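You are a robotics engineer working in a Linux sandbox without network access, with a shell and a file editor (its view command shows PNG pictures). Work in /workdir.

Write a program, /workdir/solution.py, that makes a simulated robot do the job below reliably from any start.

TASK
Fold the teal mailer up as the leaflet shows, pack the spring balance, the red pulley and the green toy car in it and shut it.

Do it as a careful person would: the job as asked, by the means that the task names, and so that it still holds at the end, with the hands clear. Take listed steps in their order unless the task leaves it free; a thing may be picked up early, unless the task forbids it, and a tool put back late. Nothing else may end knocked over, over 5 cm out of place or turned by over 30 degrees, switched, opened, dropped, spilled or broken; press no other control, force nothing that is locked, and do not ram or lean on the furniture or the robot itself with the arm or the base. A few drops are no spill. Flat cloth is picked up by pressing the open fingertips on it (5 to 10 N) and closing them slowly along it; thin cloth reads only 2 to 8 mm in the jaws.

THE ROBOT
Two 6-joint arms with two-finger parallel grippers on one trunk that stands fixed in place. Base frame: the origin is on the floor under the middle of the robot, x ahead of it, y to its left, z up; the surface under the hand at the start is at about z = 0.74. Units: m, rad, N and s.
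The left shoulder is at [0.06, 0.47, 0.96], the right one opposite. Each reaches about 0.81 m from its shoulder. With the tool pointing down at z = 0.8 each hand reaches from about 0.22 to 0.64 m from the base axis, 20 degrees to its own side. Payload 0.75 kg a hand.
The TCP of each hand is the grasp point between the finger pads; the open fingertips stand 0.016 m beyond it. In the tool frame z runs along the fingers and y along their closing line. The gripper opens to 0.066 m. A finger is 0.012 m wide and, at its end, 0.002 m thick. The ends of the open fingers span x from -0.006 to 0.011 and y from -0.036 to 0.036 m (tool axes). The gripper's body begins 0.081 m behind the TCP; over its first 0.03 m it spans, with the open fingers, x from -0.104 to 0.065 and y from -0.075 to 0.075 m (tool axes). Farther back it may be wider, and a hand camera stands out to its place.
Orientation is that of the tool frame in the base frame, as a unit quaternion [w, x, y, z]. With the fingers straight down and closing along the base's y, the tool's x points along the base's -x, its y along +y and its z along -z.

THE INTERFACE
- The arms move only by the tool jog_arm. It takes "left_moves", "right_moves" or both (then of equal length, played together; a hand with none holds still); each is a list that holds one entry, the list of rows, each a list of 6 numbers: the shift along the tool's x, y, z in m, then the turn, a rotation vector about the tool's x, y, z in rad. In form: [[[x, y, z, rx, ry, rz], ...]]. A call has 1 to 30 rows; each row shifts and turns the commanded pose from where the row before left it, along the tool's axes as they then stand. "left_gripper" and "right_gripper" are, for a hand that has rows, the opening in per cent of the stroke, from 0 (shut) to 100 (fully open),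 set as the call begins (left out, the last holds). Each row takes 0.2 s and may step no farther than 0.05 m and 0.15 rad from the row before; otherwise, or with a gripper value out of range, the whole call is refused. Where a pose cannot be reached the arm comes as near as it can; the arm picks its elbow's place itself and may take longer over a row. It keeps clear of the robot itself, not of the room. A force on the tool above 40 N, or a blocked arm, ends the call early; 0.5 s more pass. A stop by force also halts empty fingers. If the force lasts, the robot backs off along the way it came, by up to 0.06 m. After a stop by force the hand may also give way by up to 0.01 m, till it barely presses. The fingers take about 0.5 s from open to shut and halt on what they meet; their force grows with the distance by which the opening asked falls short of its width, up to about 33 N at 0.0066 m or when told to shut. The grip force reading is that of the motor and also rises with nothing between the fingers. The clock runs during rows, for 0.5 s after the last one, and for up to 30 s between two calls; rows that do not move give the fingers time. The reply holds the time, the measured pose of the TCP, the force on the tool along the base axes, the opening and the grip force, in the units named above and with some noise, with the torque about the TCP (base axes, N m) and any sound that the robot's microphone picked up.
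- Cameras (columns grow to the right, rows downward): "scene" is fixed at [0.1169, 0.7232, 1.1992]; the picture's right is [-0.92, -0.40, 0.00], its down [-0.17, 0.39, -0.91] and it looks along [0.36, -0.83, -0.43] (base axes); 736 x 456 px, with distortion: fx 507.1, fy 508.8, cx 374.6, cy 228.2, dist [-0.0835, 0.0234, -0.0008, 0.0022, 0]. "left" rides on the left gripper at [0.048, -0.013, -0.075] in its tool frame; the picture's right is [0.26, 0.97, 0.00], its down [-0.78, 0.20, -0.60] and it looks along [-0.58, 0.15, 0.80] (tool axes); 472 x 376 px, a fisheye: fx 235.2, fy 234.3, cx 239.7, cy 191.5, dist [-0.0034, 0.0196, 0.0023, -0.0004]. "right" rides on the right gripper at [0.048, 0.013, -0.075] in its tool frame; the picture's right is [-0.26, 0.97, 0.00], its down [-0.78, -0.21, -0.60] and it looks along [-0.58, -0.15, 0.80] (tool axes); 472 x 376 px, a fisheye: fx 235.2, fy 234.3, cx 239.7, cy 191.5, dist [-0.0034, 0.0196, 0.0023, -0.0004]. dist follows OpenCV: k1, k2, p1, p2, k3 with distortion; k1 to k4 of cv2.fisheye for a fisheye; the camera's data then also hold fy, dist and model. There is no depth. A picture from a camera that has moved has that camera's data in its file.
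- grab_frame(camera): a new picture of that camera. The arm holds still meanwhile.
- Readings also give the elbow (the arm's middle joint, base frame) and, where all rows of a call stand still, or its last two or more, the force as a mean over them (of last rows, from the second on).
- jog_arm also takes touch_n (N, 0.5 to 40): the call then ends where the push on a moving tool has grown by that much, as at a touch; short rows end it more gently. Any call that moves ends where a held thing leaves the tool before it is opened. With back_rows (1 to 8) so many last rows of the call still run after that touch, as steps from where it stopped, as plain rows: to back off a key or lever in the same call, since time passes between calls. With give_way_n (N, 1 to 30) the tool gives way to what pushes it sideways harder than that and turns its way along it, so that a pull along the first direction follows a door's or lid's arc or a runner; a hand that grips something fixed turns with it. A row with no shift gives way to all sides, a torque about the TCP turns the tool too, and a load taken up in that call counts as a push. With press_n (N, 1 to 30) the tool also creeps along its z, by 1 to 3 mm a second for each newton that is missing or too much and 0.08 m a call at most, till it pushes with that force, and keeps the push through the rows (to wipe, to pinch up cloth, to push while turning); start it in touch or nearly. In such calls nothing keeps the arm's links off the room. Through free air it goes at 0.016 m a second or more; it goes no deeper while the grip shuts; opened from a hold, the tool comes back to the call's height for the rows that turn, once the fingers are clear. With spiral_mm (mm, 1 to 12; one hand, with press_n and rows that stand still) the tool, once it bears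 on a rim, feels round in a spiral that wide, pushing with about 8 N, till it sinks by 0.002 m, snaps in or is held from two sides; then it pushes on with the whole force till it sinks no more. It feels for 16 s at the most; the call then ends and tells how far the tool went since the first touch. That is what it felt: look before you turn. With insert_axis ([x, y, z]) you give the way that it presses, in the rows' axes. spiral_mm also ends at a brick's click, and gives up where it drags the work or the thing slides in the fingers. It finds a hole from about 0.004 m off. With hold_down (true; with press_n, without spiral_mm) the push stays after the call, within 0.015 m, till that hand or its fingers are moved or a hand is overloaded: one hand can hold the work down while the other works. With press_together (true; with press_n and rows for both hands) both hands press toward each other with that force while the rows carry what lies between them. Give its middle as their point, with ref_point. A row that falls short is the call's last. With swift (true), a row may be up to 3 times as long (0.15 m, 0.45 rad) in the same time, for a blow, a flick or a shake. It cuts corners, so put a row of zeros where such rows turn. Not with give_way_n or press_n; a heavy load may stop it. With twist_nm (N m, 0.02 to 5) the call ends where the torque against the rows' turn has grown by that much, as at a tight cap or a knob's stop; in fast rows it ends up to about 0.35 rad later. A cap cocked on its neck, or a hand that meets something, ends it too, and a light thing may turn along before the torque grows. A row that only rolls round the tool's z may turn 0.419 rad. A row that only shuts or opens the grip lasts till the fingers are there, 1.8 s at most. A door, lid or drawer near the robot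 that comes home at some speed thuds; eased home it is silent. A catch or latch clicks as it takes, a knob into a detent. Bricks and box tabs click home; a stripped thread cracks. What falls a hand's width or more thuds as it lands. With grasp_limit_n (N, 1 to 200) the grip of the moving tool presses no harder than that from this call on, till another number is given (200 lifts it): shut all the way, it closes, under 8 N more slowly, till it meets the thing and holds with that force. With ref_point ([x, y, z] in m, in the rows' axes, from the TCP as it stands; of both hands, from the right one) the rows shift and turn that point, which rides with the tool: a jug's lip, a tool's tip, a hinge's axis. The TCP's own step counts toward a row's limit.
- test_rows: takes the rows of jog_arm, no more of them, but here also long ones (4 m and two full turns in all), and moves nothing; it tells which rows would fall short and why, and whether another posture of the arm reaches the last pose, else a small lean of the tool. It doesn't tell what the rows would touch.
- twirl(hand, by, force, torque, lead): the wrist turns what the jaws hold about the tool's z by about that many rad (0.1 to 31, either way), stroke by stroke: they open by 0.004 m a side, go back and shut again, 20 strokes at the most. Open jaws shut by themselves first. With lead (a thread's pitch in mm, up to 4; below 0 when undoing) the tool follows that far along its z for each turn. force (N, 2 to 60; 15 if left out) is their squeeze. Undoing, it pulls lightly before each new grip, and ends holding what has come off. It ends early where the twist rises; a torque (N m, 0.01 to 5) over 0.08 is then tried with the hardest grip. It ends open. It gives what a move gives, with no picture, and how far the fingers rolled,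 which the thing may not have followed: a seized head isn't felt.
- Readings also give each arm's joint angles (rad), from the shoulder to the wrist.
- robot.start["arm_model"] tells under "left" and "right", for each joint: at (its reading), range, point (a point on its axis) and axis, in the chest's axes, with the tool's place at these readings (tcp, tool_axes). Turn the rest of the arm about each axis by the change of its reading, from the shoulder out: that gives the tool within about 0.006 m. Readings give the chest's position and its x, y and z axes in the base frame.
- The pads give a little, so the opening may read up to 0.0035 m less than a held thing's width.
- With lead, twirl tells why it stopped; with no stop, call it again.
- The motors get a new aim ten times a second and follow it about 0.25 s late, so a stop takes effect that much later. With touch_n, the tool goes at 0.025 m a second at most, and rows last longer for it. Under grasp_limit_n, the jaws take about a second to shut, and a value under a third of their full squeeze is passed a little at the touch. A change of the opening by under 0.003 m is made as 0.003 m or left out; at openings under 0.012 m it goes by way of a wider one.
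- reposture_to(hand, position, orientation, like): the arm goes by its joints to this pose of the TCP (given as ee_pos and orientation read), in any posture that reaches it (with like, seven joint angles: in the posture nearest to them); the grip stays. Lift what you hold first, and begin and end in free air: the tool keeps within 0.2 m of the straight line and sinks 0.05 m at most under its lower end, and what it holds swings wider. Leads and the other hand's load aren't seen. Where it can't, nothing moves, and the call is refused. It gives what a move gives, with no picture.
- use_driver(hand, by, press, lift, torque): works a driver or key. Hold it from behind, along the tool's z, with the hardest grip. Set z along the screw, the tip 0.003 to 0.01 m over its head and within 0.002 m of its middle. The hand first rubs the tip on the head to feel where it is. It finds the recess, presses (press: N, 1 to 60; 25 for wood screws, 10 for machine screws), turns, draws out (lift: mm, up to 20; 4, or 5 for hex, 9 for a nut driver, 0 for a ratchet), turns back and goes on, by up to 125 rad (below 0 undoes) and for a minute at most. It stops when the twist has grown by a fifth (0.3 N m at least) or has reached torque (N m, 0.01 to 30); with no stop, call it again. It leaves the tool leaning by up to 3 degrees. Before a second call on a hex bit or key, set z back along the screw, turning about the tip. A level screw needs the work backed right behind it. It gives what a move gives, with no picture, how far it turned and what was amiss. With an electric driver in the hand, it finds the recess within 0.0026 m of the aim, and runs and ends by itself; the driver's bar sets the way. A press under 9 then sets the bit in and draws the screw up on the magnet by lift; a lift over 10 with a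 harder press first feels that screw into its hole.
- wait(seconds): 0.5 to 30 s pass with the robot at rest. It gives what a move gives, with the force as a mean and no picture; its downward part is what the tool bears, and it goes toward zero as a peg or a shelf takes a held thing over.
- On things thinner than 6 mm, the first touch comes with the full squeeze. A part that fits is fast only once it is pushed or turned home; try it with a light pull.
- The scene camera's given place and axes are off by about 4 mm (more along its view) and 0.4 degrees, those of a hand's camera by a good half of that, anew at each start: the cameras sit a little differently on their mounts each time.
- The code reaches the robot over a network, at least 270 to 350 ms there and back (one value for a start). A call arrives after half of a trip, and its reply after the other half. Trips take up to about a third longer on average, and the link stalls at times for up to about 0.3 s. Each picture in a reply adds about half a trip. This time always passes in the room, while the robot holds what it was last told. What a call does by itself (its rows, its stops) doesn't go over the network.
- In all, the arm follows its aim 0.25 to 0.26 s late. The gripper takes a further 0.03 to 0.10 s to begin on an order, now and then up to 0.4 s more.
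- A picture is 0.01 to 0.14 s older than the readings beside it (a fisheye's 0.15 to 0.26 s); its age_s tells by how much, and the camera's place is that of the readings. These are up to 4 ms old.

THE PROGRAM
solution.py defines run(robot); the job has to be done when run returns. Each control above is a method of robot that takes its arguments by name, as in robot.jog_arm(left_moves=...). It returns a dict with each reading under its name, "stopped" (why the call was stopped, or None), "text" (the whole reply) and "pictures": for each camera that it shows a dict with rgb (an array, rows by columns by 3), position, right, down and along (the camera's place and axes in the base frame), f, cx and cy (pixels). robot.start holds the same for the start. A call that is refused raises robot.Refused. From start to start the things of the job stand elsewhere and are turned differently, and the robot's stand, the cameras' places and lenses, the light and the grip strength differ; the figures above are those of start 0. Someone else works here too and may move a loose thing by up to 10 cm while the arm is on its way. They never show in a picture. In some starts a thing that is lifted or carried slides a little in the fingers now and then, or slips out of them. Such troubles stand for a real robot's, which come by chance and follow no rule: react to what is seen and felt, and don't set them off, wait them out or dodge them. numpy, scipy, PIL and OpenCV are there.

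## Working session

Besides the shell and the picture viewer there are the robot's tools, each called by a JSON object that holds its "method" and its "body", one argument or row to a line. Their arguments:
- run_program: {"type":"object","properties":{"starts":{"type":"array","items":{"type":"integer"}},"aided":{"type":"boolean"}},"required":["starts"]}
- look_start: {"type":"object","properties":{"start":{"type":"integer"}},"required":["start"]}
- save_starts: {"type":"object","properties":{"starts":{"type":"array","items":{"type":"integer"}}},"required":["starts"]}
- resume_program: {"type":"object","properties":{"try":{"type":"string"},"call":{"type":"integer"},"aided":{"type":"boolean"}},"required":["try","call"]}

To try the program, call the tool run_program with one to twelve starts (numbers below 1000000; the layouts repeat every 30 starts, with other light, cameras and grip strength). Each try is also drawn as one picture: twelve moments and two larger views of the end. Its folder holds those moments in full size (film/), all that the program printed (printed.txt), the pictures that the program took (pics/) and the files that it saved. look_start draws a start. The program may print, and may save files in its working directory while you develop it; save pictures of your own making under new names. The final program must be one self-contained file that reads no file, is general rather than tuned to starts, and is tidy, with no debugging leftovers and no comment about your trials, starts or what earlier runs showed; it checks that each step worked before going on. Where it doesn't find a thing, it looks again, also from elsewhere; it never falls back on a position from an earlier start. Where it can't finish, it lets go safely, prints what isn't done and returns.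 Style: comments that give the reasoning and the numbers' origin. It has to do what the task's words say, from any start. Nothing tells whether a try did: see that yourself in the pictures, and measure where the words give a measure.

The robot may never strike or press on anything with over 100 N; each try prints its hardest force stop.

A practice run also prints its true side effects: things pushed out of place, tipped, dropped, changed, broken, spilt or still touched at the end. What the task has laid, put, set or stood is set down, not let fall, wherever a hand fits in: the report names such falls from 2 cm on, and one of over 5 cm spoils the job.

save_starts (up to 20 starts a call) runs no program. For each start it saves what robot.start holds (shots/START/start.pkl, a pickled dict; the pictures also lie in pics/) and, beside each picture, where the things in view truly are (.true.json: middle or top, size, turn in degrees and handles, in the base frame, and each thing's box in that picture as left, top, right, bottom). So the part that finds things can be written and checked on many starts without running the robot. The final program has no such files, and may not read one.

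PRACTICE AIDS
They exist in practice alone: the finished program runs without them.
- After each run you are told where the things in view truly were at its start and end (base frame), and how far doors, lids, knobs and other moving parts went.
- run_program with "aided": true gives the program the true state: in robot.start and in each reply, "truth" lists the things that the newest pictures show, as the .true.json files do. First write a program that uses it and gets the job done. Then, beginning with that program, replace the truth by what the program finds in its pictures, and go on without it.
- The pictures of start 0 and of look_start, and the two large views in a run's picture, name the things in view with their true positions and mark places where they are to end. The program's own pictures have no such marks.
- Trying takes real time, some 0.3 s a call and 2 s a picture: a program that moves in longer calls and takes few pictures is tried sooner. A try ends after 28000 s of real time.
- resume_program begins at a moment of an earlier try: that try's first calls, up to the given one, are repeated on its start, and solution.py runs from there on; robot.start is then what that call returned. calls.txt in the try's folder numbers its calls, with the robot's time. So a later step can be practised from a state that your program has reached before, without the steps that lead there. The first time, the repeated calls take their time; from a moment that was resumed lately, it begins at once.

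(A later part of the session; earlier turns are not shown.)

```bash
cd /workdir; sed -n 331,660p final/p4.py; cat dev/dbg.py; cat dev/fake.py; cat dev/env.py; cat dev/tt.py
```

```text
    rig.locked.append(hand.side)
    rig.known.update(square_parts)
    if len(rig.locked) == 2:
        rig.known.update(front=90., back=90.)
    rig.angles.update(rig.known)


def fold_right_wall(rig, left, right):
    fold_side(rig, right, left)


def fold_left_wall(rig, left, right):
    fold_side(rig, left, right)


def fold_flaps(rig, left, right):
    work('fold the tuck', lambda a: a['tuck'] > 40, lambda i: fold_tuck(left),
         (right, hold_wall), {'tuck': POISED['tuck']})
    for hand, other in ((left, right), (right, left)):
        wing = hand.own('wing')
        work(f'fold the {wing}', lambda a: a[wing] > 32, lambda i: fold_wing(hand),
             (other, hold_wall), {wing: 44})
        work(f'crease the {wing}', lambda a: a[wing] > 83, lambda i: crease_wing(hand),
             (other, hold_wall), {wing: 92}, last=True)
    work('lean the lid back', lambda a: a['lid'] < -18, lambda i: lean_lid(left),
         (right, hold_ridge), {'lid': -28, 'tuck': 42}, last=True)


def shut_lid(rig, left, right):
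    holder = (right, hold_ridge)

    def poised(angles):
        return 6 < angles['lid'] < 22 and 44 < angles['tuck'] < 68

    def poise(attempt):
        if rig.angles['lid'] < -10:
            swing_lid(left)
        else:
            fold_tuck(left, POISED['lid'])

    def shut(attempt):
        if rig.angles['lid'] < 72:
            work('stand the lid up', poised, poise, holder, POISED, tries=4)
            take_hold(*holder)
            tuck_in(left)
        else:       # the tuck is in, but the lid has crept up
            left.work_with(MIDDLE)
            left.travel(moved(lid_press(72, 10), z=50), 56)
            left.arrive(lid_press(72, 10))
        release(rig)        # the wings come down beside the holding hand
        to_lookout(right)
        press_lid(left)

    # With the tuck outside the front wall, the lid springs back to about 54 degrees.
    work('shut the lid', lambda a: a['lid'] > 85, shut, holder,
         {'lid': 90, 'tuck': 90}, {'lid': 54, 'tuck': 44}, tries=4)


# ==================================================================================================
# Packing
# ==================================================================================================

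@dataclass
class Load:
    good: Good
    grip: np.ndarray        # the tool's pose in the frame of the good's berth
    origin: np.ndarray      # the tool's pose where it was picked up


def in_box(rig, place):
    return (abs(apply(inv(rig.mailer), place[:3, 3])[:2]) < (.054, .0815)).all()


def stowed(rig, good, place):
    """In the box, and clear of the way that the tuck takes down the front wall."""
    corners = vec((1, 1, 0), (1, -1, 0), (-1, -1, 0), (-1, 1, 0)) * (good.length, good.body[1], 0)
    return in_box(rig, place) and apply(inv(rig.mailer) @ place, corners / 2e3)[:, 0].min() > -.044


def locate(rig, picture, good):
    """Finds a good in a picture: on the board, or lower down on the table or the box's floor."""
    C = rig.camera_pose(picture)
    board = find_board(picture, C)
    if board and board[1] < 8:
        rig.board = board[0]
    place = find_good(picture, C, good, moved(BOARD_PLANE, v=100), .4)
    if place is None or (abs(apply(inv(rig.board), place[:3, 3])[:2]) < BOARD_SIZE / 2e3).all():
        return place
    floor = TABLE + CARD / 1e3 * in_box(rig, place)
    return find_good(picture, C, good, pose(p=(*place[:2, 3], floor)), .1)


def seek(hand, good, first):
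    """Looks for a good where it should be, then all round, and measures it from close by."""
    rig = hand.rig
    box, board = rig.mailer[:3, 3], rig.board[:3, 3]
    for target in (first, board, (box + board) / 2, box, board + (-.12, 0, 0), board + (0, -.15, 0),
                   board + (.12, 0, 0), box + (-.08, .15, 0)):
        place = locate(rig, look_at(hand, target, .28), good)
        if place is not None:
            place = locate(rig, look_at(hand, place[:3, 3], .2), good)
        if place is not None:
            return place
    raise Stuck(f'the {good.name} is not to be seen')


def berth(rig, good):
    """The good's pose as it is set down: tilted with the hand, its low edge 2 mm over the floor."""
    u, v, tilt = good.berth
    z = CARD + 2 + good.body[1] / 2 * cos_sin(tilt)[1]
    return rig.mailer @ pose(Ry(-tilt) @ Rz(-90), vec(u, v, z) / 1e3)


def choose_grasp(hand, good, place, gap):
    """The tool's pose relative to the good as it lies and to its berth.

    The best grasp is clear of the card, upright, and turns the wrist least.
    """
    rig, options = hand.rig, []
    for turn, flip, roll in itertools.product((180,) if good is PULLEY else (0, 180),
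                                              (0, 180), (0, 20, -20)):
        grip = tip_at(Ry(good.lean) @ Rx(180) @ Rz(flip), (good.grip, 0, 6))
        grasp = pose(Rz(turn) @ Rx(roll)) @ grip
        postures = [joints(hand.side, T) for T in (place @ grasp, berth(rig, good) @ grip)]
        room = min(off_card(rig, hand.side, backed(place @ grasp, d), gap) for d in (0, 30, 60))
        if room > .002 and postures[1] is not None:
            score = min(room, .008) * 1e3 - abs(roll) / 8 - max(abs(q[5]) for q in postures)
            options.append((score, grasp, grip))
    if not options:
        raise Setback('there is no room to grip it')
    return max(options, key=lambda option: option[0])[1:]


def above(T, mm):
    return moved(T, z=mm)


def along_lid(T, mm):
    """Higher by the hand's own tilt away from the lid, but not sideways."""
    return moved(T, *-mm * unit(T[:3, 2] * (1, 0, 1)))


def into_box(T):
    """The way in from the hand's side, over the side wall and in front of the lid's wing."""
    top = along_lid(T, 80)
    return [moved(top, -12, 200 - apply(top, MIDDLE)[1] * 1e3), moved(top, -12), top]


def holding(hand):
    if hand.arm.gap < 8:        # the narrowest of the goods reads 19 mm
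        hand.rig.load = None
    return bool(hand.rig.load)


def pick(hand, good, place, confirmed):
    """Grips a good across its width. `confirmed`: it has been seen twice at this very place."""
    rig, boxed = hand.rig, in_box(hand.rig, place)
    gap, lift = good.body[1] + (10 if boxed else 20), along_lid if boxed else above
    grasp, grip = choose_grasp(hand, good, place, gap)
    T = hand.local(place @ grasp)
    way = into_box(T) if boxed else [above(T, 70)]
    hand.work_with(MIDDLE)
    hand.travel(way[0], gap)
    hand.arrive(way + [lift(T, 25)])
    # It may have been moved while the arm was on its way. A last look also centres the jaws.
    picture = rig.look(hand.side)
    seen = find_good(picture, rig.camera_pose(picture), good, place, .09)
    along, across, yaw = (1, 1, 0) if seen is None else to_planar(inv(place) @ seen)
    yaw = (yaw + np.pi / 2) % np.pi - np.pi / 2
    if abs(along) < .012 and abs(across) < .007 and abs(yaw) < .17:
        T = hand.local(place @ planar(0, across, yaw / 2) @ grasp)
    elif not confirmed:
        hand.go(way[::-1], free=True)
        raise Setback('it lies elsewhere now')
    hand.go(T, step=.008, free=True)
    hand.go(gap=0, still=4)
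    rig.load = Load(good, grip, hand.arm.goal)
    if not holding(hand):
        hand.go(gap=gap, still=2)
        hand.go(way[::-1])
        raise Setback('the jaws came up empty')
    hand.go(lift(T, 25), step=.01)
    hand.go(way[::-1])


def set_down(hand, T, lift):
    """Lowers the load till it is felt to rest, or to T, lets go and rises."""
    hand.go(lift(T, 14), step=.012, free=True)
    limit = max(hand.upward_force() + 6, 9)
    for height in (9, 6, 3, 0):
        hand.go(lift(T, height))
        if hand.upward_force() > limit:
            break
    hand.rig.load = None
    hand.go(gap=hand.arm.gap + 10, still=3)
    hand.go(lift(T, 80), step=.012)


def stow(hand):
    rig, good, grip = hand.rig, hand.rig.load.good, hand.rig.load.grip
    T = hand.local(berth(rig, good) @ grip)
    way = into_box(T)
    hand.travel(way[0])
    hand.go(way[1:], free=True)
    hand.arrive(along_lid(T, 30), step=.012)
    picture, held = rig.look(hand.side), hand.arm.true() @ inv(grip)
    seen = find_good(picture, rig.camera_pose(picture), good, held, .09)
    if not holding(hand):
        raise Setback('it slipped out')
    # If it has slid along the jaws, the hand makes up for that. The look is good to about 7 mm.
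    slid = 0 if seen is None else (inv(held) @ seen)[0, 3]
    if .009 < abs(slid) < .03:
        T = hand.local(berth(rig, good) @ planar(-slid, 0, 0) @ grip)
    set_down(hand, T, along_lid)
    hand.go(way[::-1], free=True)


def pack(hand, good, where):
    """Puts one good in the box, from wherever it lies or falls, till it is seen lying there."""
    rig, place = hand.rig, None
    for attempt in range(9):
        try:
            if not holding(hand):
                before, place = place, seek(hand, good, where)
                where = place[:3, 3]
                if stowed(rig, good, place) or (attempt > 4 and in_box(rig, place)):
                    return
                pick(hand, good, place, before is not None and apart(before, place)[0] < .005)
            stow(hand)
            where = berth(rig, good)[:3, 3]
        except Setback as setback:
            print(f'Setback ({good.name}): {setback}')
            if rig.load and not holding(hand):
                where = vec(*hand.arm.true()[:2, 3], TABLE)
            recover(rig)
    raise Stuck(f'could not pack the {good.name}')


def pack_goods(rig, left, right):
    recentre(rig)
    left.travel(moved(LOOKOUT, v=120))
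    for good in GOODS:
        pack(right, good, rig.board[:3, 3])
    for _ in range(3):      # one may have pushed another aside
        picture = look_at(right, rig.mailer[:3, 3], .24)
        places = [locate(rig, picture, good) for good in GOODS]
        astray = [good for good, place in zip(GOODS, places)
                  if place is None or not stowed(rig, good, place)]
        if not astray:
            break
        for good in astray:
            pack(right, good, rig.mailer[:3, 3])
    observe(rig)


# ==================================================================================================
# The job
# ==================================================================================================

STAGES = [('find the mailer and the goods', look_round),
          ('lay the blank straight', lay_out),
          ('fold up the front and back wall', fold_walls),
          ('fold the ears in', fold_ears),
          ('roll the right wall', fold_right_wall),
          ('roll the left wall', fold_left_wall),
          ('fold the tuck and the wings', fold_flaps),
          ('pack the goods', pack_goods),
          ('shut the lid', shut_lid)]


def carry_out(rig, stage):
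    """Runs a stage. Each skips what is done already, so it can begin again after a setback."""
    for attempt in range(3):
        try:
            if attempt:
                recover(rig)
                if stage not in (look_round, lay_out):
                    observe(rig)
            return stage(rig, Hand(rig, 'left'), Hand(rig, 'right'))
        except Setback as setback:
            print(f'Setback: {setback}')
    raise Stuck('too many setbacks')


def let_go(rig):
    """Puts back what is carried and takes both hands away, as far as each of these works."""
    def put_back():
        hand = Hand(rig, 'right')
        if holding(hand):
            T = hand.local(rig.load.origin)
            hand.travel(above(T, 80))
            set_down(hand, T, above)

    def withdraw(side):
        if not (rig.load and side == 'right'):      # never open the jaws on a load in the air
            to_lookout(Hand(rig, side))

    for step in (lambda: recover(rig), put_back, lambda: withdraw('left'), lambda: withdraw('right')):
        try:
            step()
        except Setback as setback:
            print(f'Setback while letting go: {setback}')


def run(robot):
    rig = Rig(robot)
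    for i, (_, stage) in enumerate(STAGES):
        try:
            carry_out(rig, stage)
        except Exception as trouble:        # whatever went wrong, the hands have to come clear
            print(f'Stopped: {trouble}. Not done: ' + '; '.join(name for name, _ in STAGES[i:]))
            let_go(rig)
            return
    print(f'The goods are packed and the lid is seen shut, at {rig.angles["lid"]:.0f} degrees.')
import sys,base64,zlib,traceback
np.set_printoptions(suppress=True,linewidth=200,precision=1)
SHORT={'front wall':'front','back wall':'back','lid':'lid','tuck flap':'tuck','left front ear':'fearL','right front ear':'fearR','left back ear':'bearL','right back ear':'bearR','left outer wall':'outerL','right outer wall':'outerR','left wall top':'topL','right wall top':'topR','left inner wall':'innerL','right inner wall':'innerR','left lid wing':'wingL','right lid wing':'wingR'}
OUT=[]
def truth_ang(tr): return {SHORT.get(t['name'][12:],t['name'][12:]):t['now'] for t in tr or [] if t['name'].startswith('teal mailer ') and 'now' in t}
def truth_str(tr):
    if not tr: return ''
    m=[t for t in tr if t['name']=='teal mailer']
    return (('M%s y%s t%s '%(m[0]['centre'],m[0]['yaw']+90,m[0]['tilt'])).replace('0.','.') if m else '')+' '.join('%s:%.0f'%(k,v) for k,v in sorted(truth_ang(tr).items()) if abs(v)>=2)
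def _say(s,*a): OUT.append('%d '%s.n+' '.join(str(x) for x in a))
def _note(s,tag,G):
    s.log.append(dict(n=s.n,tag=tag,hands=list(G),truth=s.last.get('truth'),clock=s.last['clock'],M=s.M,arms={h:dict(q=a.q,cmd=a.cmd,goal=a.goal,true=a.true(),gap=a.gap,force=a.force,side=a.side.copy(),edge=a.edge.copy()) for h,a in s.arm.items()}))
    if tag[:1]!='_':
        Mi=inv(s.M) if s.M is not None else np.eye(4)
        s.say(tag,*['%s at%s e%s F%s g%.1f/%.0f'%(h[0],app(Mi@s.arm[h].true(),s.arm[h].at)*1e3,Mi[:3,:3]@(app(s.arm[h].true(),s.arm[h].at)-app(s.arm[h].goal,s.arm[h].at))*1e3,np.round(Mi[:3,:3]@s.arm[h].force).astype(int),s.arm[h].gap*1e3,s.last.get(h+'_grasp_force',0)) for h in G],truth_str(s.last.get('truth')) if VERB else '')
def _pic(s,c,r,tag):
    s.log.append(dict(n=s.n,tag=tag,pic=dict(c,rgb=cv2.imencode('.jpg',c['rgb'],[1,96,cv2.IMWRITE_JPEG_SAMPLING_FACTOR,cv2.IMWRITE_JPEG_SAMPLING_FACTOR_444])[1]),truth=r.get('truth'),T=s.cam_pose(c),M=s.M,ang=dict(s.ang)))
    pass
Rig.say=_say;Rig.note=_note;Rig.pic=_pic
VERB=False
FAKE={h+k:v for h in HANDS for k,v in(('_ee_pos',[.3,0,1]),('_orientation',[0,0,1,0]),('_joint angles',[1]*7),('_finger_gap',0),('_force',[0,0,0]))}
STATES={}
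def snapshot(g,name):
    d={k:v for k,v in g.__dict__.items() if k not in('r','log','last','arm')}; d['arm']={h:dict(a.__dict__) for h,a in g.arm.items()}
    STATES[name]=pickle.dumps(d); g.say('== state',name)
def restore(robot):
    g=Rig.__new__(Rig); d=pickle.loads(zlib.decompress(base64.b64decode(STATE))); arms=d.pop('arm'); g.__dict__.update(d); g.r=robot; g.log=[]; g.last=dict(robot.start,clock=0); g.arm={}
    for h in arms: a=Arm(h,robot.start if h+'_ee_pos' in robot.start else FAKE); a.__dict__.update(arms[h]); g.arm[h]=a
    for k,v in dict(carrying=None,locked={h for h in HANDS if 'outer'+h[0].upper() in g.fixed}).items(): g.__dict__.setdefault(k,v)
    return g
def true_M(truth):
    T={t['name']:t for t in truth}; m=T['teal mailer']; return T_(Rz(m['yaw']+90),(*m['centre'][:2],.74))
def run(robot):
    g=restore(robot) if STATE else Rig(robot)
    try: main(g)
    except Exception: OUT.append('Error '+' < '.join(f.name+':%d'%f.lineno for f in traceback.extract_tb(sys.exc_info()[2])[::-1][:5])+' '+traceback.format_exc().strip().split('\n')[-1]); print(OUT[-1][-200:])
    snapshot(g,'end'); pickle.dump(dict(log=g.log,states=STATES),open('log.pkl','wb')); open('out.txt','w').write('\n'.join(OUT)+'\n')
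def truth_M(tr):
    T={t['name']:t for t in tr}; a=[(0,0)]; b=[T['teal mailer']['centre'][:2]]; y=[]
    for n,p,ax in(('front wall',(-54,0),90),('back wall',(54,0),-90),('left outer wall',(0,88.2),0),('right outer wall',(0,-88.2),180)):
        t=T.get('teal mailer '+n)
        if t: a.append(p); b.append(t['pivot'][:2]); y.append((np.degrees(np.arctan2(t['axis'][1],t['axis'][0]))-ax+180)%360-180)
    R=Rz(np.mean(y+[T['teal mailer']['yaw']+90])); return T_(R,[*(np.mean(b,0)-R[:2,:2]@np.mean(a,0)/1e3),.74])
def merged(g,n):
    T={}
    for r in g.log[-n:]:
        for t in r.get('truth') or []: T[t['name']]=t
    return list(T.values())
def log_obs(g,views,tag,expect,M,ang,good,n):
    tr=merged(g,len(views)); d=log6(inv(g.M)@M); out='OBS %s %d/%d moved %.0f %.0f %.1f'%(tag,good,n,d[3]*1e3,d[4]*1e3,np.degrees(d[2])); Mt=None; A_=truth_ang(tr)
    if any(t['name']=='teal mailer' for t in tr):
        Mt=g.D@truth_M(tr); e=log6(inv(Mt)@M)
        if np.hypot(*e[3:5])>.002 or abs(e[2])>.015: out+=' ERR %.1f %.1f %.1f'%(e[3]*1e3,e[4]*1e3,np.degrees(e[2]))
    g.log.append(dict(n=g.n,tag=tag,obs=len(views),M0=g.M,Mt=Mt,ang0=dict(g.ang),expect=expect,angt=A_,truth=tr))
    g.say(out,*['%s:%.0f/%.0f'%(k,ang[k],A_.get(k,-99)) for k in ang if k in expect or(k in A_ and abs(dict(ang,**g.fixed)[k]-A_[k])>5)])
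def log_good(g,name,P):
    t=[t for t in merged(g,1) if name in t['name']]; e=log6(inv(g.D@T_(Rz(t[0]['yaw']),t[0]['centre']))@P) if t else np.zeros(6)
    g.say('GOOD',name,np.round(app(inv(g.M),P[:3,3])*1e3),'err',np.round(e[3:5]*1e3),round((np.degrees(e[2])+90)%180-90),t and t[0].get('tilt'))
def stages(g,first=0,last=99):
    L,R=Hand(g,'left'),Hand(g,'right')
    for f in STAGES[first:last]:
        for attempt in range(3):
            try: f(g,L,R); break
            except Setback as e:
                g.say('setback in stage',e); recover(g)
                if f is not prepare: observe(g,'stage')
        if f is prepare and merged(g,3): g.D=g.M@inv(true_M2(merged(g,3))); g.say('D',log6(inv(g.M)@g.D@g.M)*1e3)
        snapshot(g,f.__name__)
def true_M2(truth):
    T={t['name']:t for t in truth}; m=T['teal mailer']; a=[];b=[]
    flat={'front wall':(-83.5,0),'back wall':(83.5,0),'left outer wall':(0,117.8),'right outer wall':(0,-117.8),'lid':(165.4,0),'left inner wall':(0,183.1),'right inner wall':(0,-183.1),'left front ear':(-82.1,108.7),'right front ear':(-82.1,-108.7),'left back ear':(82.1,108.7),'right back ear':(82.1,-108.7),'left wall top':(0,150.7),'right wall top':(0,-150.7)}
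    for n,p in flat.items():
        if 'teal mailer '+n in T: a.append(A(*p)/1e3); b.append(T['teal mailer '+n]['centre'][:2])
    a=np.array(a+[(0,0)]);b=np.array(b+[m['centre'][:2]]); ca,cb=a.mean(0),b.mean(0); u,v=a-ca,b-cb
    yaw=np.arctan2((u[:,0]*v[:,1]-u[:,1]*v[:,0]).sum(),(u*v).sum()); R=rotv([0,0,yaw])
    return T_(R,[*(cb-R[:2,:2]@ca),.74])
import sys,glob,os
src=''.join(open('/workdir/dev/'+f).read() for f in open('/workdir/dev/parts.txt').read().split()+['dbg.py']); exec(src)
class Fake:
    class Refused(Exception): pass
    def __init__(s): s.T={h:T_(DOWN,(.35,-SIGN[h]*.3,1.)) for h in HANDS}; s.gap={h:.066 for h in HANDS}; s.t=0; s.start=s.reply()
    def reply(s):
        r=dict(clock=s.t,stopped=None,text='heard: click')
        for h in HANDS: r.update({h+'_ee_pos':s.T[h][:3,3],h+'_orientation':R2q(s.T[h][:3,:3]),h+'_joint angles':[1]*7,h+'_finger_gap':s.gap[h],h+'_force':[0,0,0]})
        return r
    def jog_arm(s,**kw):
        for h in HANDS:
            for row in kw.get(h+'_moves',[[]])[0]:
                s.T[h]=s.T[h]@T_(rotv(row[3:]),row[:3]); q=ik(h,s.T[h]); s.t+=.2
                if q is None or (q<QLO).any() or (q>QHI).any(): OUT.append('LIMIT %s %s'%(h,q))
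            if h+'_gripper' in kw: s.gap[h]=max(kw[h+'_gripper']*.00066,GAP[0])
        s.t+=.9; return s.reply()
    def wait(s,seconds): s.t+=seconds; return s.reply()
GAP=[.002]
def observe(g,tag='',other=None,**expect):
    for h in HANDS:
        if not(g.held and g.held[0]==h): to_look(Hand(g,h))
    g.ang.update(expect); g.say('OBS',tag,round(g.r.t))
Hand.touch=lambda s,T,above=0:(s.go(T),1)[1]
Hand.bear=lambda s,F:None
Arm.plan=lambda s,Ts,comp=True,push=None:list(Ts)
Rig.look=lambda s,*a:None
Rig.cam_pose=lambda s,c:None
y=float(sys.argv[1]); g=Rig(Fake()); g.M=T_(Rz(float(sys.argv[2])),(float(sys.argv[3]) if len(sys.argv)>3 else .345,y,.74)); g.board=T_(Rz(37),(.4,min(y-.36,-.2),.762))
g.work=g.M; g.D=np.eye(4); WHERE={n:g.board@T_(Rz(90),(x,0,0)) for n,x in zip(GOODS,(.07,-.07,0))}
def find_good(c,C,name,S,reach): return S if reach==.09 else WHERE[name]
def log_good(*a): pass
def place(H,name,f=place): f(H,name); WHERE[name]=g.M@T_(Rz(-90),A(*PLACES[name][2:4],3)/1e3)
def goods(*a,f=goods): GAP[0]=.02; f(*a); GAP[0]=.002
STAGES[6]=goods
Fake.reposture_to=lambda s,**k:s.reply()
if os.environ.get('FINE'):
    c=open('/workdir/dev/chk.py').read(); exec(c[c.index('def hexa'):]); move0=Rig.move; import inspect
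    def move(s,left=None,right=None,**kw):
        for h,T in(('left',left),('right',right)):
            if T is None or not kw.get('free'): continue
            who=[f.function for f in inspect.stack()[1:5] if f.function not in('go','move')]
            if who[0] in('travel','settle'): continue
            T=[s.arm[h].goal]+(T if isinstance(T,list) else [T]); Ts=[inv(s.M)@between(a,b,t) for a,b in zip(T,T[1:]) for t in np.linspace(0,1,6)]; o=s.arm[OTHER[h]]
            check(h[0]+' '+'<'.join(who[:2]),h,Ts,s.ang,s.arm[h].gap*1e3,Ms=((*s.M[:2,3],np.degrees(yaw_of(s.M))),),lim=8,other=(inv(s.M)@o.goal,o.gap*1e3))
        return move0(s,left,right,**kw)
    Rig.move=move
t=time.time()
try: stages(g,1,99)
except Exception: traceback.print_exc()
last=''
for o in OUT:
    if 'OBS' in o: last=o
    elif any(k in o for k in('tight','LIMIT','setback')): print(last,'|',o[:80]); last=last
print(g.n,g.r.t,time.time()-t)
import sys,os,glob
for f in open('/workdir/dev/parts.txt').read().split(): exec(open('/workdir/dev/'+f).read())
np.set_printoptions(suppress=True,linewidth=200,precision=3)
def plots(series,out='/workdir/dev/z.png',cols=3,w=500,h=300):
    ims=[]
    for title,sets in series:
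        im=np.full((h,w,3),255,np.uint8); X=np.concatenate([np.asarray(s[0],float) for s in sets]); Y=np.concatenate([np.asarray(s[1],float) for s in sets])
        x0,x1,y0,y1=X.min(),X.max()+1e-9,Y.min(),Y.max()+1e-9
        f=lambda x,y:(int(45+(x-x0)/(x1-x0)*(w-55)),int(h-20-(y-y0)/(y1-y0)*(h-40)))
        for t in np.linspace(0,1,5):
            y=y0+t*(y1-y0); cv2.line(im,f(x0,y),f(x1,y),(220,220,220)); cv2.putText(im,'%.3g'%y,(0,f(x0,y)[1]+4),0,.4,(0,0,0))
            x=x0+t*(x1-x0); cv2.putText(im,'%.3g'%x,(f(x,y0)[0]-20,h-4),0,.4,(0,0,0))
        for k,s in enumerate(sets):
            col=[(0,0,255),(255,0,0),(0,160,0),(0,0,0),(255,0,255),(0,160,220)][k%6]
            for x,y in zip(s[0],s[1]): cv2.circle(im,f(x,y),2,col,-1)
        cv2.putText(im,title,(50,14),0,.5,(0,0,0)); ims.append(im)
    while len(ims)%cols: ims.append(np.full((h,w,3),255,np.uint8))
    cv2.imwrite(out,np.vstack([np.hstack(ims[i:i+cols]) for i in range(0,len(ims),cols)]))
def axes(h,q):
    s=SIGN[h]; T,e,w=fk(h,q,True); R=rotv([0,0,s*q[0]]); y=R[:,1]; f=unit(w-e)
    return np.array([[0,0,s],y,y,s*f,rotv(s*f*q[3])@y,s*T[:3,2]]),np.array([shoulder(h),shoulder(h),e,w,w,w]),T,e,w
def levers(h,q):
    ax,pt,T,e,w=axes(h,q); g=A(0,0,-1)
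    pts=[(e,1),(w,2),(w+T[:3,2]*.1,5)]
    return np.array([[np.dot(np.cross(p-pt[j],g),ax[j]) if j<=m else 0 for p,m in pts]+[np.dot(np.cross(T[:3,0],g),ax[j])] for j in range(6)])
def true_M(truth):
    T={t['name']:t for t in truth}; m=T['teal mailer']; a=[];b=[]
    flat={'front wall':(-83.5,0),'back wall':(83.5,0),'left outer wall':(0,117.8),'right outer wall':(0,-117.8),'lid':(165.4,0),'left inner wall':(0,183.1),'right inner wall':(0,-183.1),'left front ear':(-82.1,108.7),'right front ear':(-82.1,-108.7),'left back ear':(82.1,108.7),'right back ear':(82.1,-108.7),'left wall top':(0,150.7),'right wall top':(0,-150.7)}
    for n,p in flat.items():
        if 'teal mailer '+n in T: a.append(A(*p)/1e3); b.append(T['teal mailer '+n]['centre'][:2])
    a=np.array(a+[(0,0)]);b=np.array(b+[m['centre'][:2]]); ca,cb=a.mean(0),b.mean(0); u,v=a-ca,b-cb
    yaw=np.arctan2((u[:,0]*v[:,1]-u[:,1]*v[:,0]).sum(),(u*v).sum()); R=rotv([0,0,yaw])
    return T_(R,[*(cb-R[:2,:2]@ca),.74])
def load(run):
    L=pickle.load(open(glob.glob('/workdir/runs/%s'%run+('' if 'start' in run else '*'))[0]+'/log.pkl','rb'))['log']
    for r in L:
        if 'pic' in r and r['pic']['rgb'].ndim<3: r['pic']['rgb']=cv2.imdecode(r['pic']['rgb'],1)
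    return L
exec(open('/workdir/dev/env.py').read())
exec(open('/workdir/dev/track.py').read())
def obs_of(run):
    L=load(run); out=[]; ang={}
    for i,r in enumerate(L):
        if 'obs' in r:
            pics=L[i-r['obs']:i]; out.append((r,pics))
    return out
def show(views,M,ang,sc=2):
    ims=[]
    for v in views:
        im=cv2.resize(v.c['rgb'][...,::-1].copy(),None,fx=sc,fy=sc,interpolation=cv2.INTER_CUBIC); who,P,p,n,w=v.edges(M,frames(ang))
        if len(p):
          o,g,dark=v.search(p,n,w,2)
          for q,ww,gg,dd in zip(p,w,g,dark): cv2.circle(im,tuple(int(x) for x in((q+.5)*sc-.5)*16),16,(255,0,0) if dd else (0,0,255) if gg<.1 else(0,255,255) if ww else(0,255,0),-1,cv2.LINE_AA,4)
        c=np.clip(p.mean(0)*sc,300,np.array(im.shape[1::-1])-300).astype(int) if len(p) else(300,300); ims.append(im[c[1]-300:c[1]+300,c[0]-300:c[0]+300])
    while len(ims)<3: ims.append(ims[0]*0)
    return np.hstack(ims)
if __name__=='__main__':
  ims=[]
  for run in sys.argv[1].split(','):
    O=obs_of(run); before=None
    for r,pics in O:
        if before is None: before={} if r['tag']=='held' else dict(r['ang0'],outerR=0,topR=0,innerR=0)
        views=[View(p['pic'],p['T']) for p in pics if p['pic']['name']=='scene' or p['pic']['gap']>.05]
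        expect={k:v for k,v in r['ang0'].items() if v==int(v) and isinstance(v,int)}; expect={k:v for k,v in expect.items() if abs(v-before.get(k,0))>2}
        t=time.time(); M,ang,good,n=fit_box(views,r['M0'],before,expect); d=log6(inv(r['Mt'])@M)
        print('%-10s %-8s %d %.1fs %d/%d dM %5.1f %5.1f %5.1f'%(run,r['tag'],len(views),time.time()-t,good,n,d[3]*1e3,d[4]*1e3,np.degrees(d[2])),' '.join('%s %.0f/%.0f'%(k,ang[k],v) for k,v in r['angt'].items() if k in ang and(abs(ang[k]-v)>2.5 or k in expect)))
        before=ang
        if len(sys.argv)>2 and r['tag'] in sys.argv[2].split(','): ims.append(show(views,M,ang))
  if ims: cv2.imwrite('/workdir/dev/z.png',np.vstack(ims))
```

```bash
cd /workdir; cat > final/lint.py <<'E'
import symtable,builtins,ast,sys
src=''.join(open('/workdir/final/p%d.py'%i).read() for i in(1,2,3,4))
t=symtable.symtable(src,'s','exec'); G={s.get_name() for s in t.get_symbols() if s.is_assigned() or s.is_imported() or s.is_namespace()}
used=set()
def walk(t):
    for s in t.get_symbols():
        if s.is_global() and s.is_referenced():
            used.add(s.get_name())
            if s.get_name() not in G and not hasattr(builtins,s.get_name()): print('UNDEFINED',t.get_name(),s.get_name())
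        if t.get_type()=='function' and s.is_local() and not s.is_referenced() and s.get_name() not in('_','self','.0') and not any(s.get_name() in [x.get_name() for x in c.get_symbols()] for c in t.get_children()): print('unused local',t.get_name(),s.get_name())
    for c in t.get_children(): walk(c)
walk(t); used|={s.get_name() for s in t.get_symbols() if s.is_referenced()}
print('unused globals',G-used)
tree=ast.parse(src); attrs={n.attr for n in ast.walk(tree) if isinstance(n,ast.Attribute) and isinstance(n.ctx,ast.Load)}
for c in tree.body:
    if isinstance(c,ast.ClassDef):
        for f in c.body:
            if isinstance(f,ast.FunctionDef) and f.name not in attrs and f.name[:2]!='__': print('unused method',c.name,f.name)
print('stored never read',{n.attr for n in ast.walk(tree) if isinstance(n,ast.Attribute) and isinstance(n.ctx,ast.Store)}-attrs)
for i in(1,2,3,4):
    for k,l in enumerate(open('/workdir/final/p%d.py'%i),1):
        if len(l)>101: print('long',i,k,len(l)-1)
E
python3 final/lint.py; cat dev/core.py | head -150; cat dev/parts.txt; ls runs | tail -15
```

```text
unused local jacobian p
unused local send path
unused local send first
unused local __init__ i
unused local folded F
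unused local search_widely M
unused local edge_equations panel
unused local edge_equations normals
unused local edge_equations pixels
unused local refine doubt
unused local partly share
unused local doubt loose
unused local genexpr r
unused local shell forearm
unused local distance_to points
unused local straighten grip
unused local poses places
unused local poses z
unused local fits views
unused local fits M
unused local look_round left
unused local fold_ears rig
unused local lambda i
unused local lambda i
unused local fold_flaps rig
unused local lambda i
unused local lambda i
unused local lambda i
unused local lambda i
unused local poise attempt
unused local shut attempt
unused local pack_goods picture
unused globals {'run', 'name', 'DOWN'}
stored never read set()
long 2 267 101
long 2 325 101
long 3 97 102
long 3 117 101
long 3 389 106
long 3 520 101
long 3 686 101
long 3 715 101
long 3 755 102
long 4 283 103
long 4 328 101
long 4 628 102
HANDS=('left','right')
TABLE=.74
TIP=.016
class Setback(Exception): pass
class Stuck(Exception): pass
def pitch_loads(h,q):
    T,e,w=fk(h,q,True); s=shoulder(h); d=A(np.cos(SIGN[h]*q[0]),np.sin(SIGN[h]*q[0]),0); c=w+T[:3,2]*.1
    return (.6*(e-s)+(w-s)+1.5*(c-s))@d,((w-e)+1.5*(c-e))@d
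def dead_band(h,q):
    a,b=pitch_loads(h,q)
    return A(0,BAND[0]*a,BAND[1]*b,0,0,0),A(.0017,BAND[2]*a,BAND[3]*b,.003,.004,.003)
STIFF=A(60,290,250,30,90,20)
def jacobian(h,q,at=(0,0,TIP)):
    p=app(fk(h,q),at); return np.array([(app(fk(h,q+d),at)-p)/1e-5 for d in np.eye(6)*1e-5])
BAND=[.0154,.013,.0117,.014]
class Arm:
    def __init__(s,h,start):
        s.h=h; s.dq=np.zeros(6); s.mount=np.eye(4); s.cmd=T_(DOWN,A(*start[h+'_ee_pos'])+A(0,0,.006)); s.update(start)
        s.edge=np.zeros((3,6)); s.exact=False; s.push=np.zeros(3); s.at=A(0,0,TIP); s.side=np.zeros(6); s.goal=s.true(); s.grip=100; s.floor=1.
    def update(s,r):
        h=s.h; s.read=T_(q2R(r[h+'_orientation']),r[h+'_ee_pos']); s.q=ik(h,s.read,r[h+'_joint angles'][5]<0)
        if s.q is None: s.q=np.delete(r[h+'_joint angles'],2)
        s.gap=r[h+'_finger_gap']; s.joints=list(r[h+'_joint angles']); s.force=A(*r[h+'_force'])
    def halted(s): s.cmd=fk(s.h,s.q-dead_band(s.h,s.q)[0]); s.goal=s.true(); s.side[:]=0; s.exact=False
    def true(s): return fk(s.h,s.q+s.dq)
    def plan(s,Ts,comp=True,push=None):
        """commanded poses for the true poses Ts"""
        out=[]; q0=s.q.copy(); side=s.side.copy()
        f0=s.push; s.push=f0 if push is None else A(*push)
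        for i,T in enumerate(Ts):
            q=ik(s.h,T)
            if q is None: raise Setback('unreachable %s %s'%(s.h,T[:3,3]))
            q=q-s.dq; d=q-q0
            if comp:
                mv=abs(d)>.001; side=np.where(mv,np.sign(d),side); q0=np.where(mv,q,q0)
            J=jacobian(s.h,q,s.at); give=J@(f0+(s.push-f0)*(i+1)/len(Ts))/STIFF; more=J@(s.push-f0)/STIFF
            if push is not None: side=np.where(~mv&(abs(more)>.002),np.sign(more),side)
            c,w=dead_band(s.h,q); out.append(fk(s.h,q+give-c+side*w-s.edge[side.astype(int),range(6)]))
        s.side=side
        return out
    def learn(s,q0,gain=.5):
        if not s.exact: return
        c,w=dead_band(s.h,s.q); e=s.q-ik(s.h,s.cmd)-c+s.side*w
        if abs(e[0])>.012 or np.linalg.norm(s.force)>11: return
        for j in range(6):
            k=int(s.side[j])
            if k and (s.q[j]-q0[j])*k>.001: s.edge[k,j]+=gain*np.clip(e[j]-s.edge[k,j],-.006,.006)
            elif k and (e[j]-s.edge[k,j])*k<0: s.edge[k,j]+=gain*np.clip(e[j]-s.edge[k,j],-.006,.006)
        s.edge[0]=(s.edge[1]+s.edge[-1])/2
def between(a,b,t): return T_(a[:3,:3]@rotv(logr(a[:3,:3].T@b[:3,:3])*t),a[:3,3]*(1-t)+b[:3,3]*t)
def dist(a,b): return np.linalg.norm(a[:3,3]-b[:3,3]),np.linalg.norm(logr(a[:3,:3].T@b[:3,:3]))
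class Rig:
    def __init__(s,robot):
        s.r=robot; s.arm={h:Arm(h,robot.start) for h in HANDS}; s.last=robot.start; s.n=0; s.log=[]; s.M=None; s.ang={}; s.views=[]; s.epochs=[]; s.scene=np.eye(4); s.held=None; s.board=None; s.clicks=0; s.carrying=None; s.fixed={}; s.locked=set(); s.ang={n:0. for n in PANELS}
    def call(s,name,**kw):
        try: r=getattr(s.r,name)(**kw)
        except s.r.Refused as e: raise Setback('refused: %s'%e)
        finally: s.n+=1
        s.clicks+=sum(ln.count('click') for ln in r['text'].split('\n') if ln.startswith('heard'))
        if name!='grab_frame':
            s.last=r
            for a in s.arm.values(): a.update(r)
        return r
    def send(s,C,**kw):
        """C: hand -> commanded poses, equally many"""
        rows={h:[] for h in C}; poses={h:[] for h in C}; cur={h:s.arm[h].cmd for h in C}
        for i in range(len(next(iter(C.values())))):
            k=max(int(max(d/.045,a/.14))+1 for d,a in(dist(cur[h],C[h][i]) for h in C))
            for h in C:
                a=cur[h]
                for j in range(1,k+1):
                    b=between(a,C[h][i],j/k); d=inv(cur[h])@b; cur[h]=b; poses[h].append(b)
                    rows[h].append([float(v) for v in(*d[:3,3],*logr(d[:3,:3]))])
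        n=len(rows[h])
        for a in range(0,n,30):
            r=s.call('jog_arm',**{h+'_moves':[rows[h][a:a+30]] for h in C},**kw)
            notes=[ln for ln in r['text'].split('\n') if not ln.startswith(('clock','left_','right_','chest','left joints','right joints','stops so far'))]
            if notes: s.say('   !',' | '.join(notes)[:260])
            cut=bool(r['stopped']) or 'approached as far' in r['text']
            for h in C: s.arm[h].cmd=poses[h][min(a+29,n-1)]
            for h in(HANDS if r['stopped'] else C if cut else()):
                s.arm[h].halted()
            if cut and 'left the tool' not in(r['stopped'] or ''): raise Setback(r['stopped'] or 'out of reach')
            if cut: break
        return not cut
    def move(s,left=None,right=None,step=.03,turn=.12,still=0,comp=True,free=False,push={},rows=1,tag='',**kw):
        q0={h:a.q for h,a in s.arm.items()}
        G={h:(T if isinstance(T,list) else [T]) for h,T in(('left',left),('right',right)) if T is not None}
        P={h:[] for h in G}
        for i in range(len(next(iter(G.values())))):
            a={h:G[h][i-1] if i else s.arm[h].goal for h in G}
            k=max(max(rows,int(max(d/step,t/turn)-1e-6)+1) for d,t in(dist(a[h],G[h][i]) for h in G))
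            for h in G: P[h]+=[between(a[h],G[h][i],j/k) for j in range(1,k+1)]
        C={}
        for h in G:
            C[h]=s.arm[h].plan(P[h],comp,push.get(h)); C[h]+=[C[h][-1]]*still; s.arm[h].goal=G[h][-1]
            if h+'_gripper' in kw: s.arm[h].grip=kw[h+'_gripper']
        ok=s.send(C,**kw); s.note(tag,G)
        if ok and free:
            for h in G: s.arm[h].learn(q0[h])
        return ok
    def settle(s,*hands,tol=.001,tries=2):
        for _ in range(tries):
            G={h:s.arm[h].goal for h in hands if dist(s.arm[h].true(),s.arm[h].goal)[0]>tol}
            if G: s.move(**G,free=True,tag='_settle')
        if any(dist(s.arm[h].true(),s.arm[h].goal)[0]>.009 for h in hands): raise Setback('held off')
    def anchor(s,h,C):
        a=s.arm[h]; s.call('reposture_to',hand=h,position=C[:3,3].tolist(),orientation=[float(v) for v in R2q(C[:3,:3])],like=a.joints)
        a.cmd=C; a.exact=True; s.note('anchor',[h])
    def look(s,cam,tag=''):
        r=s.call('grab_frame',camera=cam); c=s.picture(r,cam); s.pic(c,r,tag)
        return c
    def picture(s,r,cam):
        c=dict(r['pictures'][cam]); c['name']=cam
        if cam in s.arm: c['q']=s.arm[cam].q.copy(); c['X']=inv(s.arm[cam].read)@camT(c); c['gap']=s.arm[cam].gap
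        return c
    def cam_pose(s,c):
        if c['name'] not in s.arm: return camT(c)@s.scene
        a=s.arm[c['name']]; return fk(a.h,c['q']+a.dq)@c['X']@a.mount
def small(x): return T_(rotv(x[:3]),x[3:6])
def log6(T): return np.r_[logr(T[:3,:3]),T[:3,3]]
def flat_pose(x): return T_(rotv([0,0,x[2]]),[x[0],x[1],TABLE])
def yaw_of(M): return np.arctan2(M[1,0],M[0,0])
geo.py model.py core.py track.py find.py ex.py plan.py job.py
060_start9
061_start5
062_start5
063_start1
063_start10
063_start11
063_start12
063_start15
063_start16
063_start17
063_start18
063_start19
063_start20
063_start3
063_start6
```

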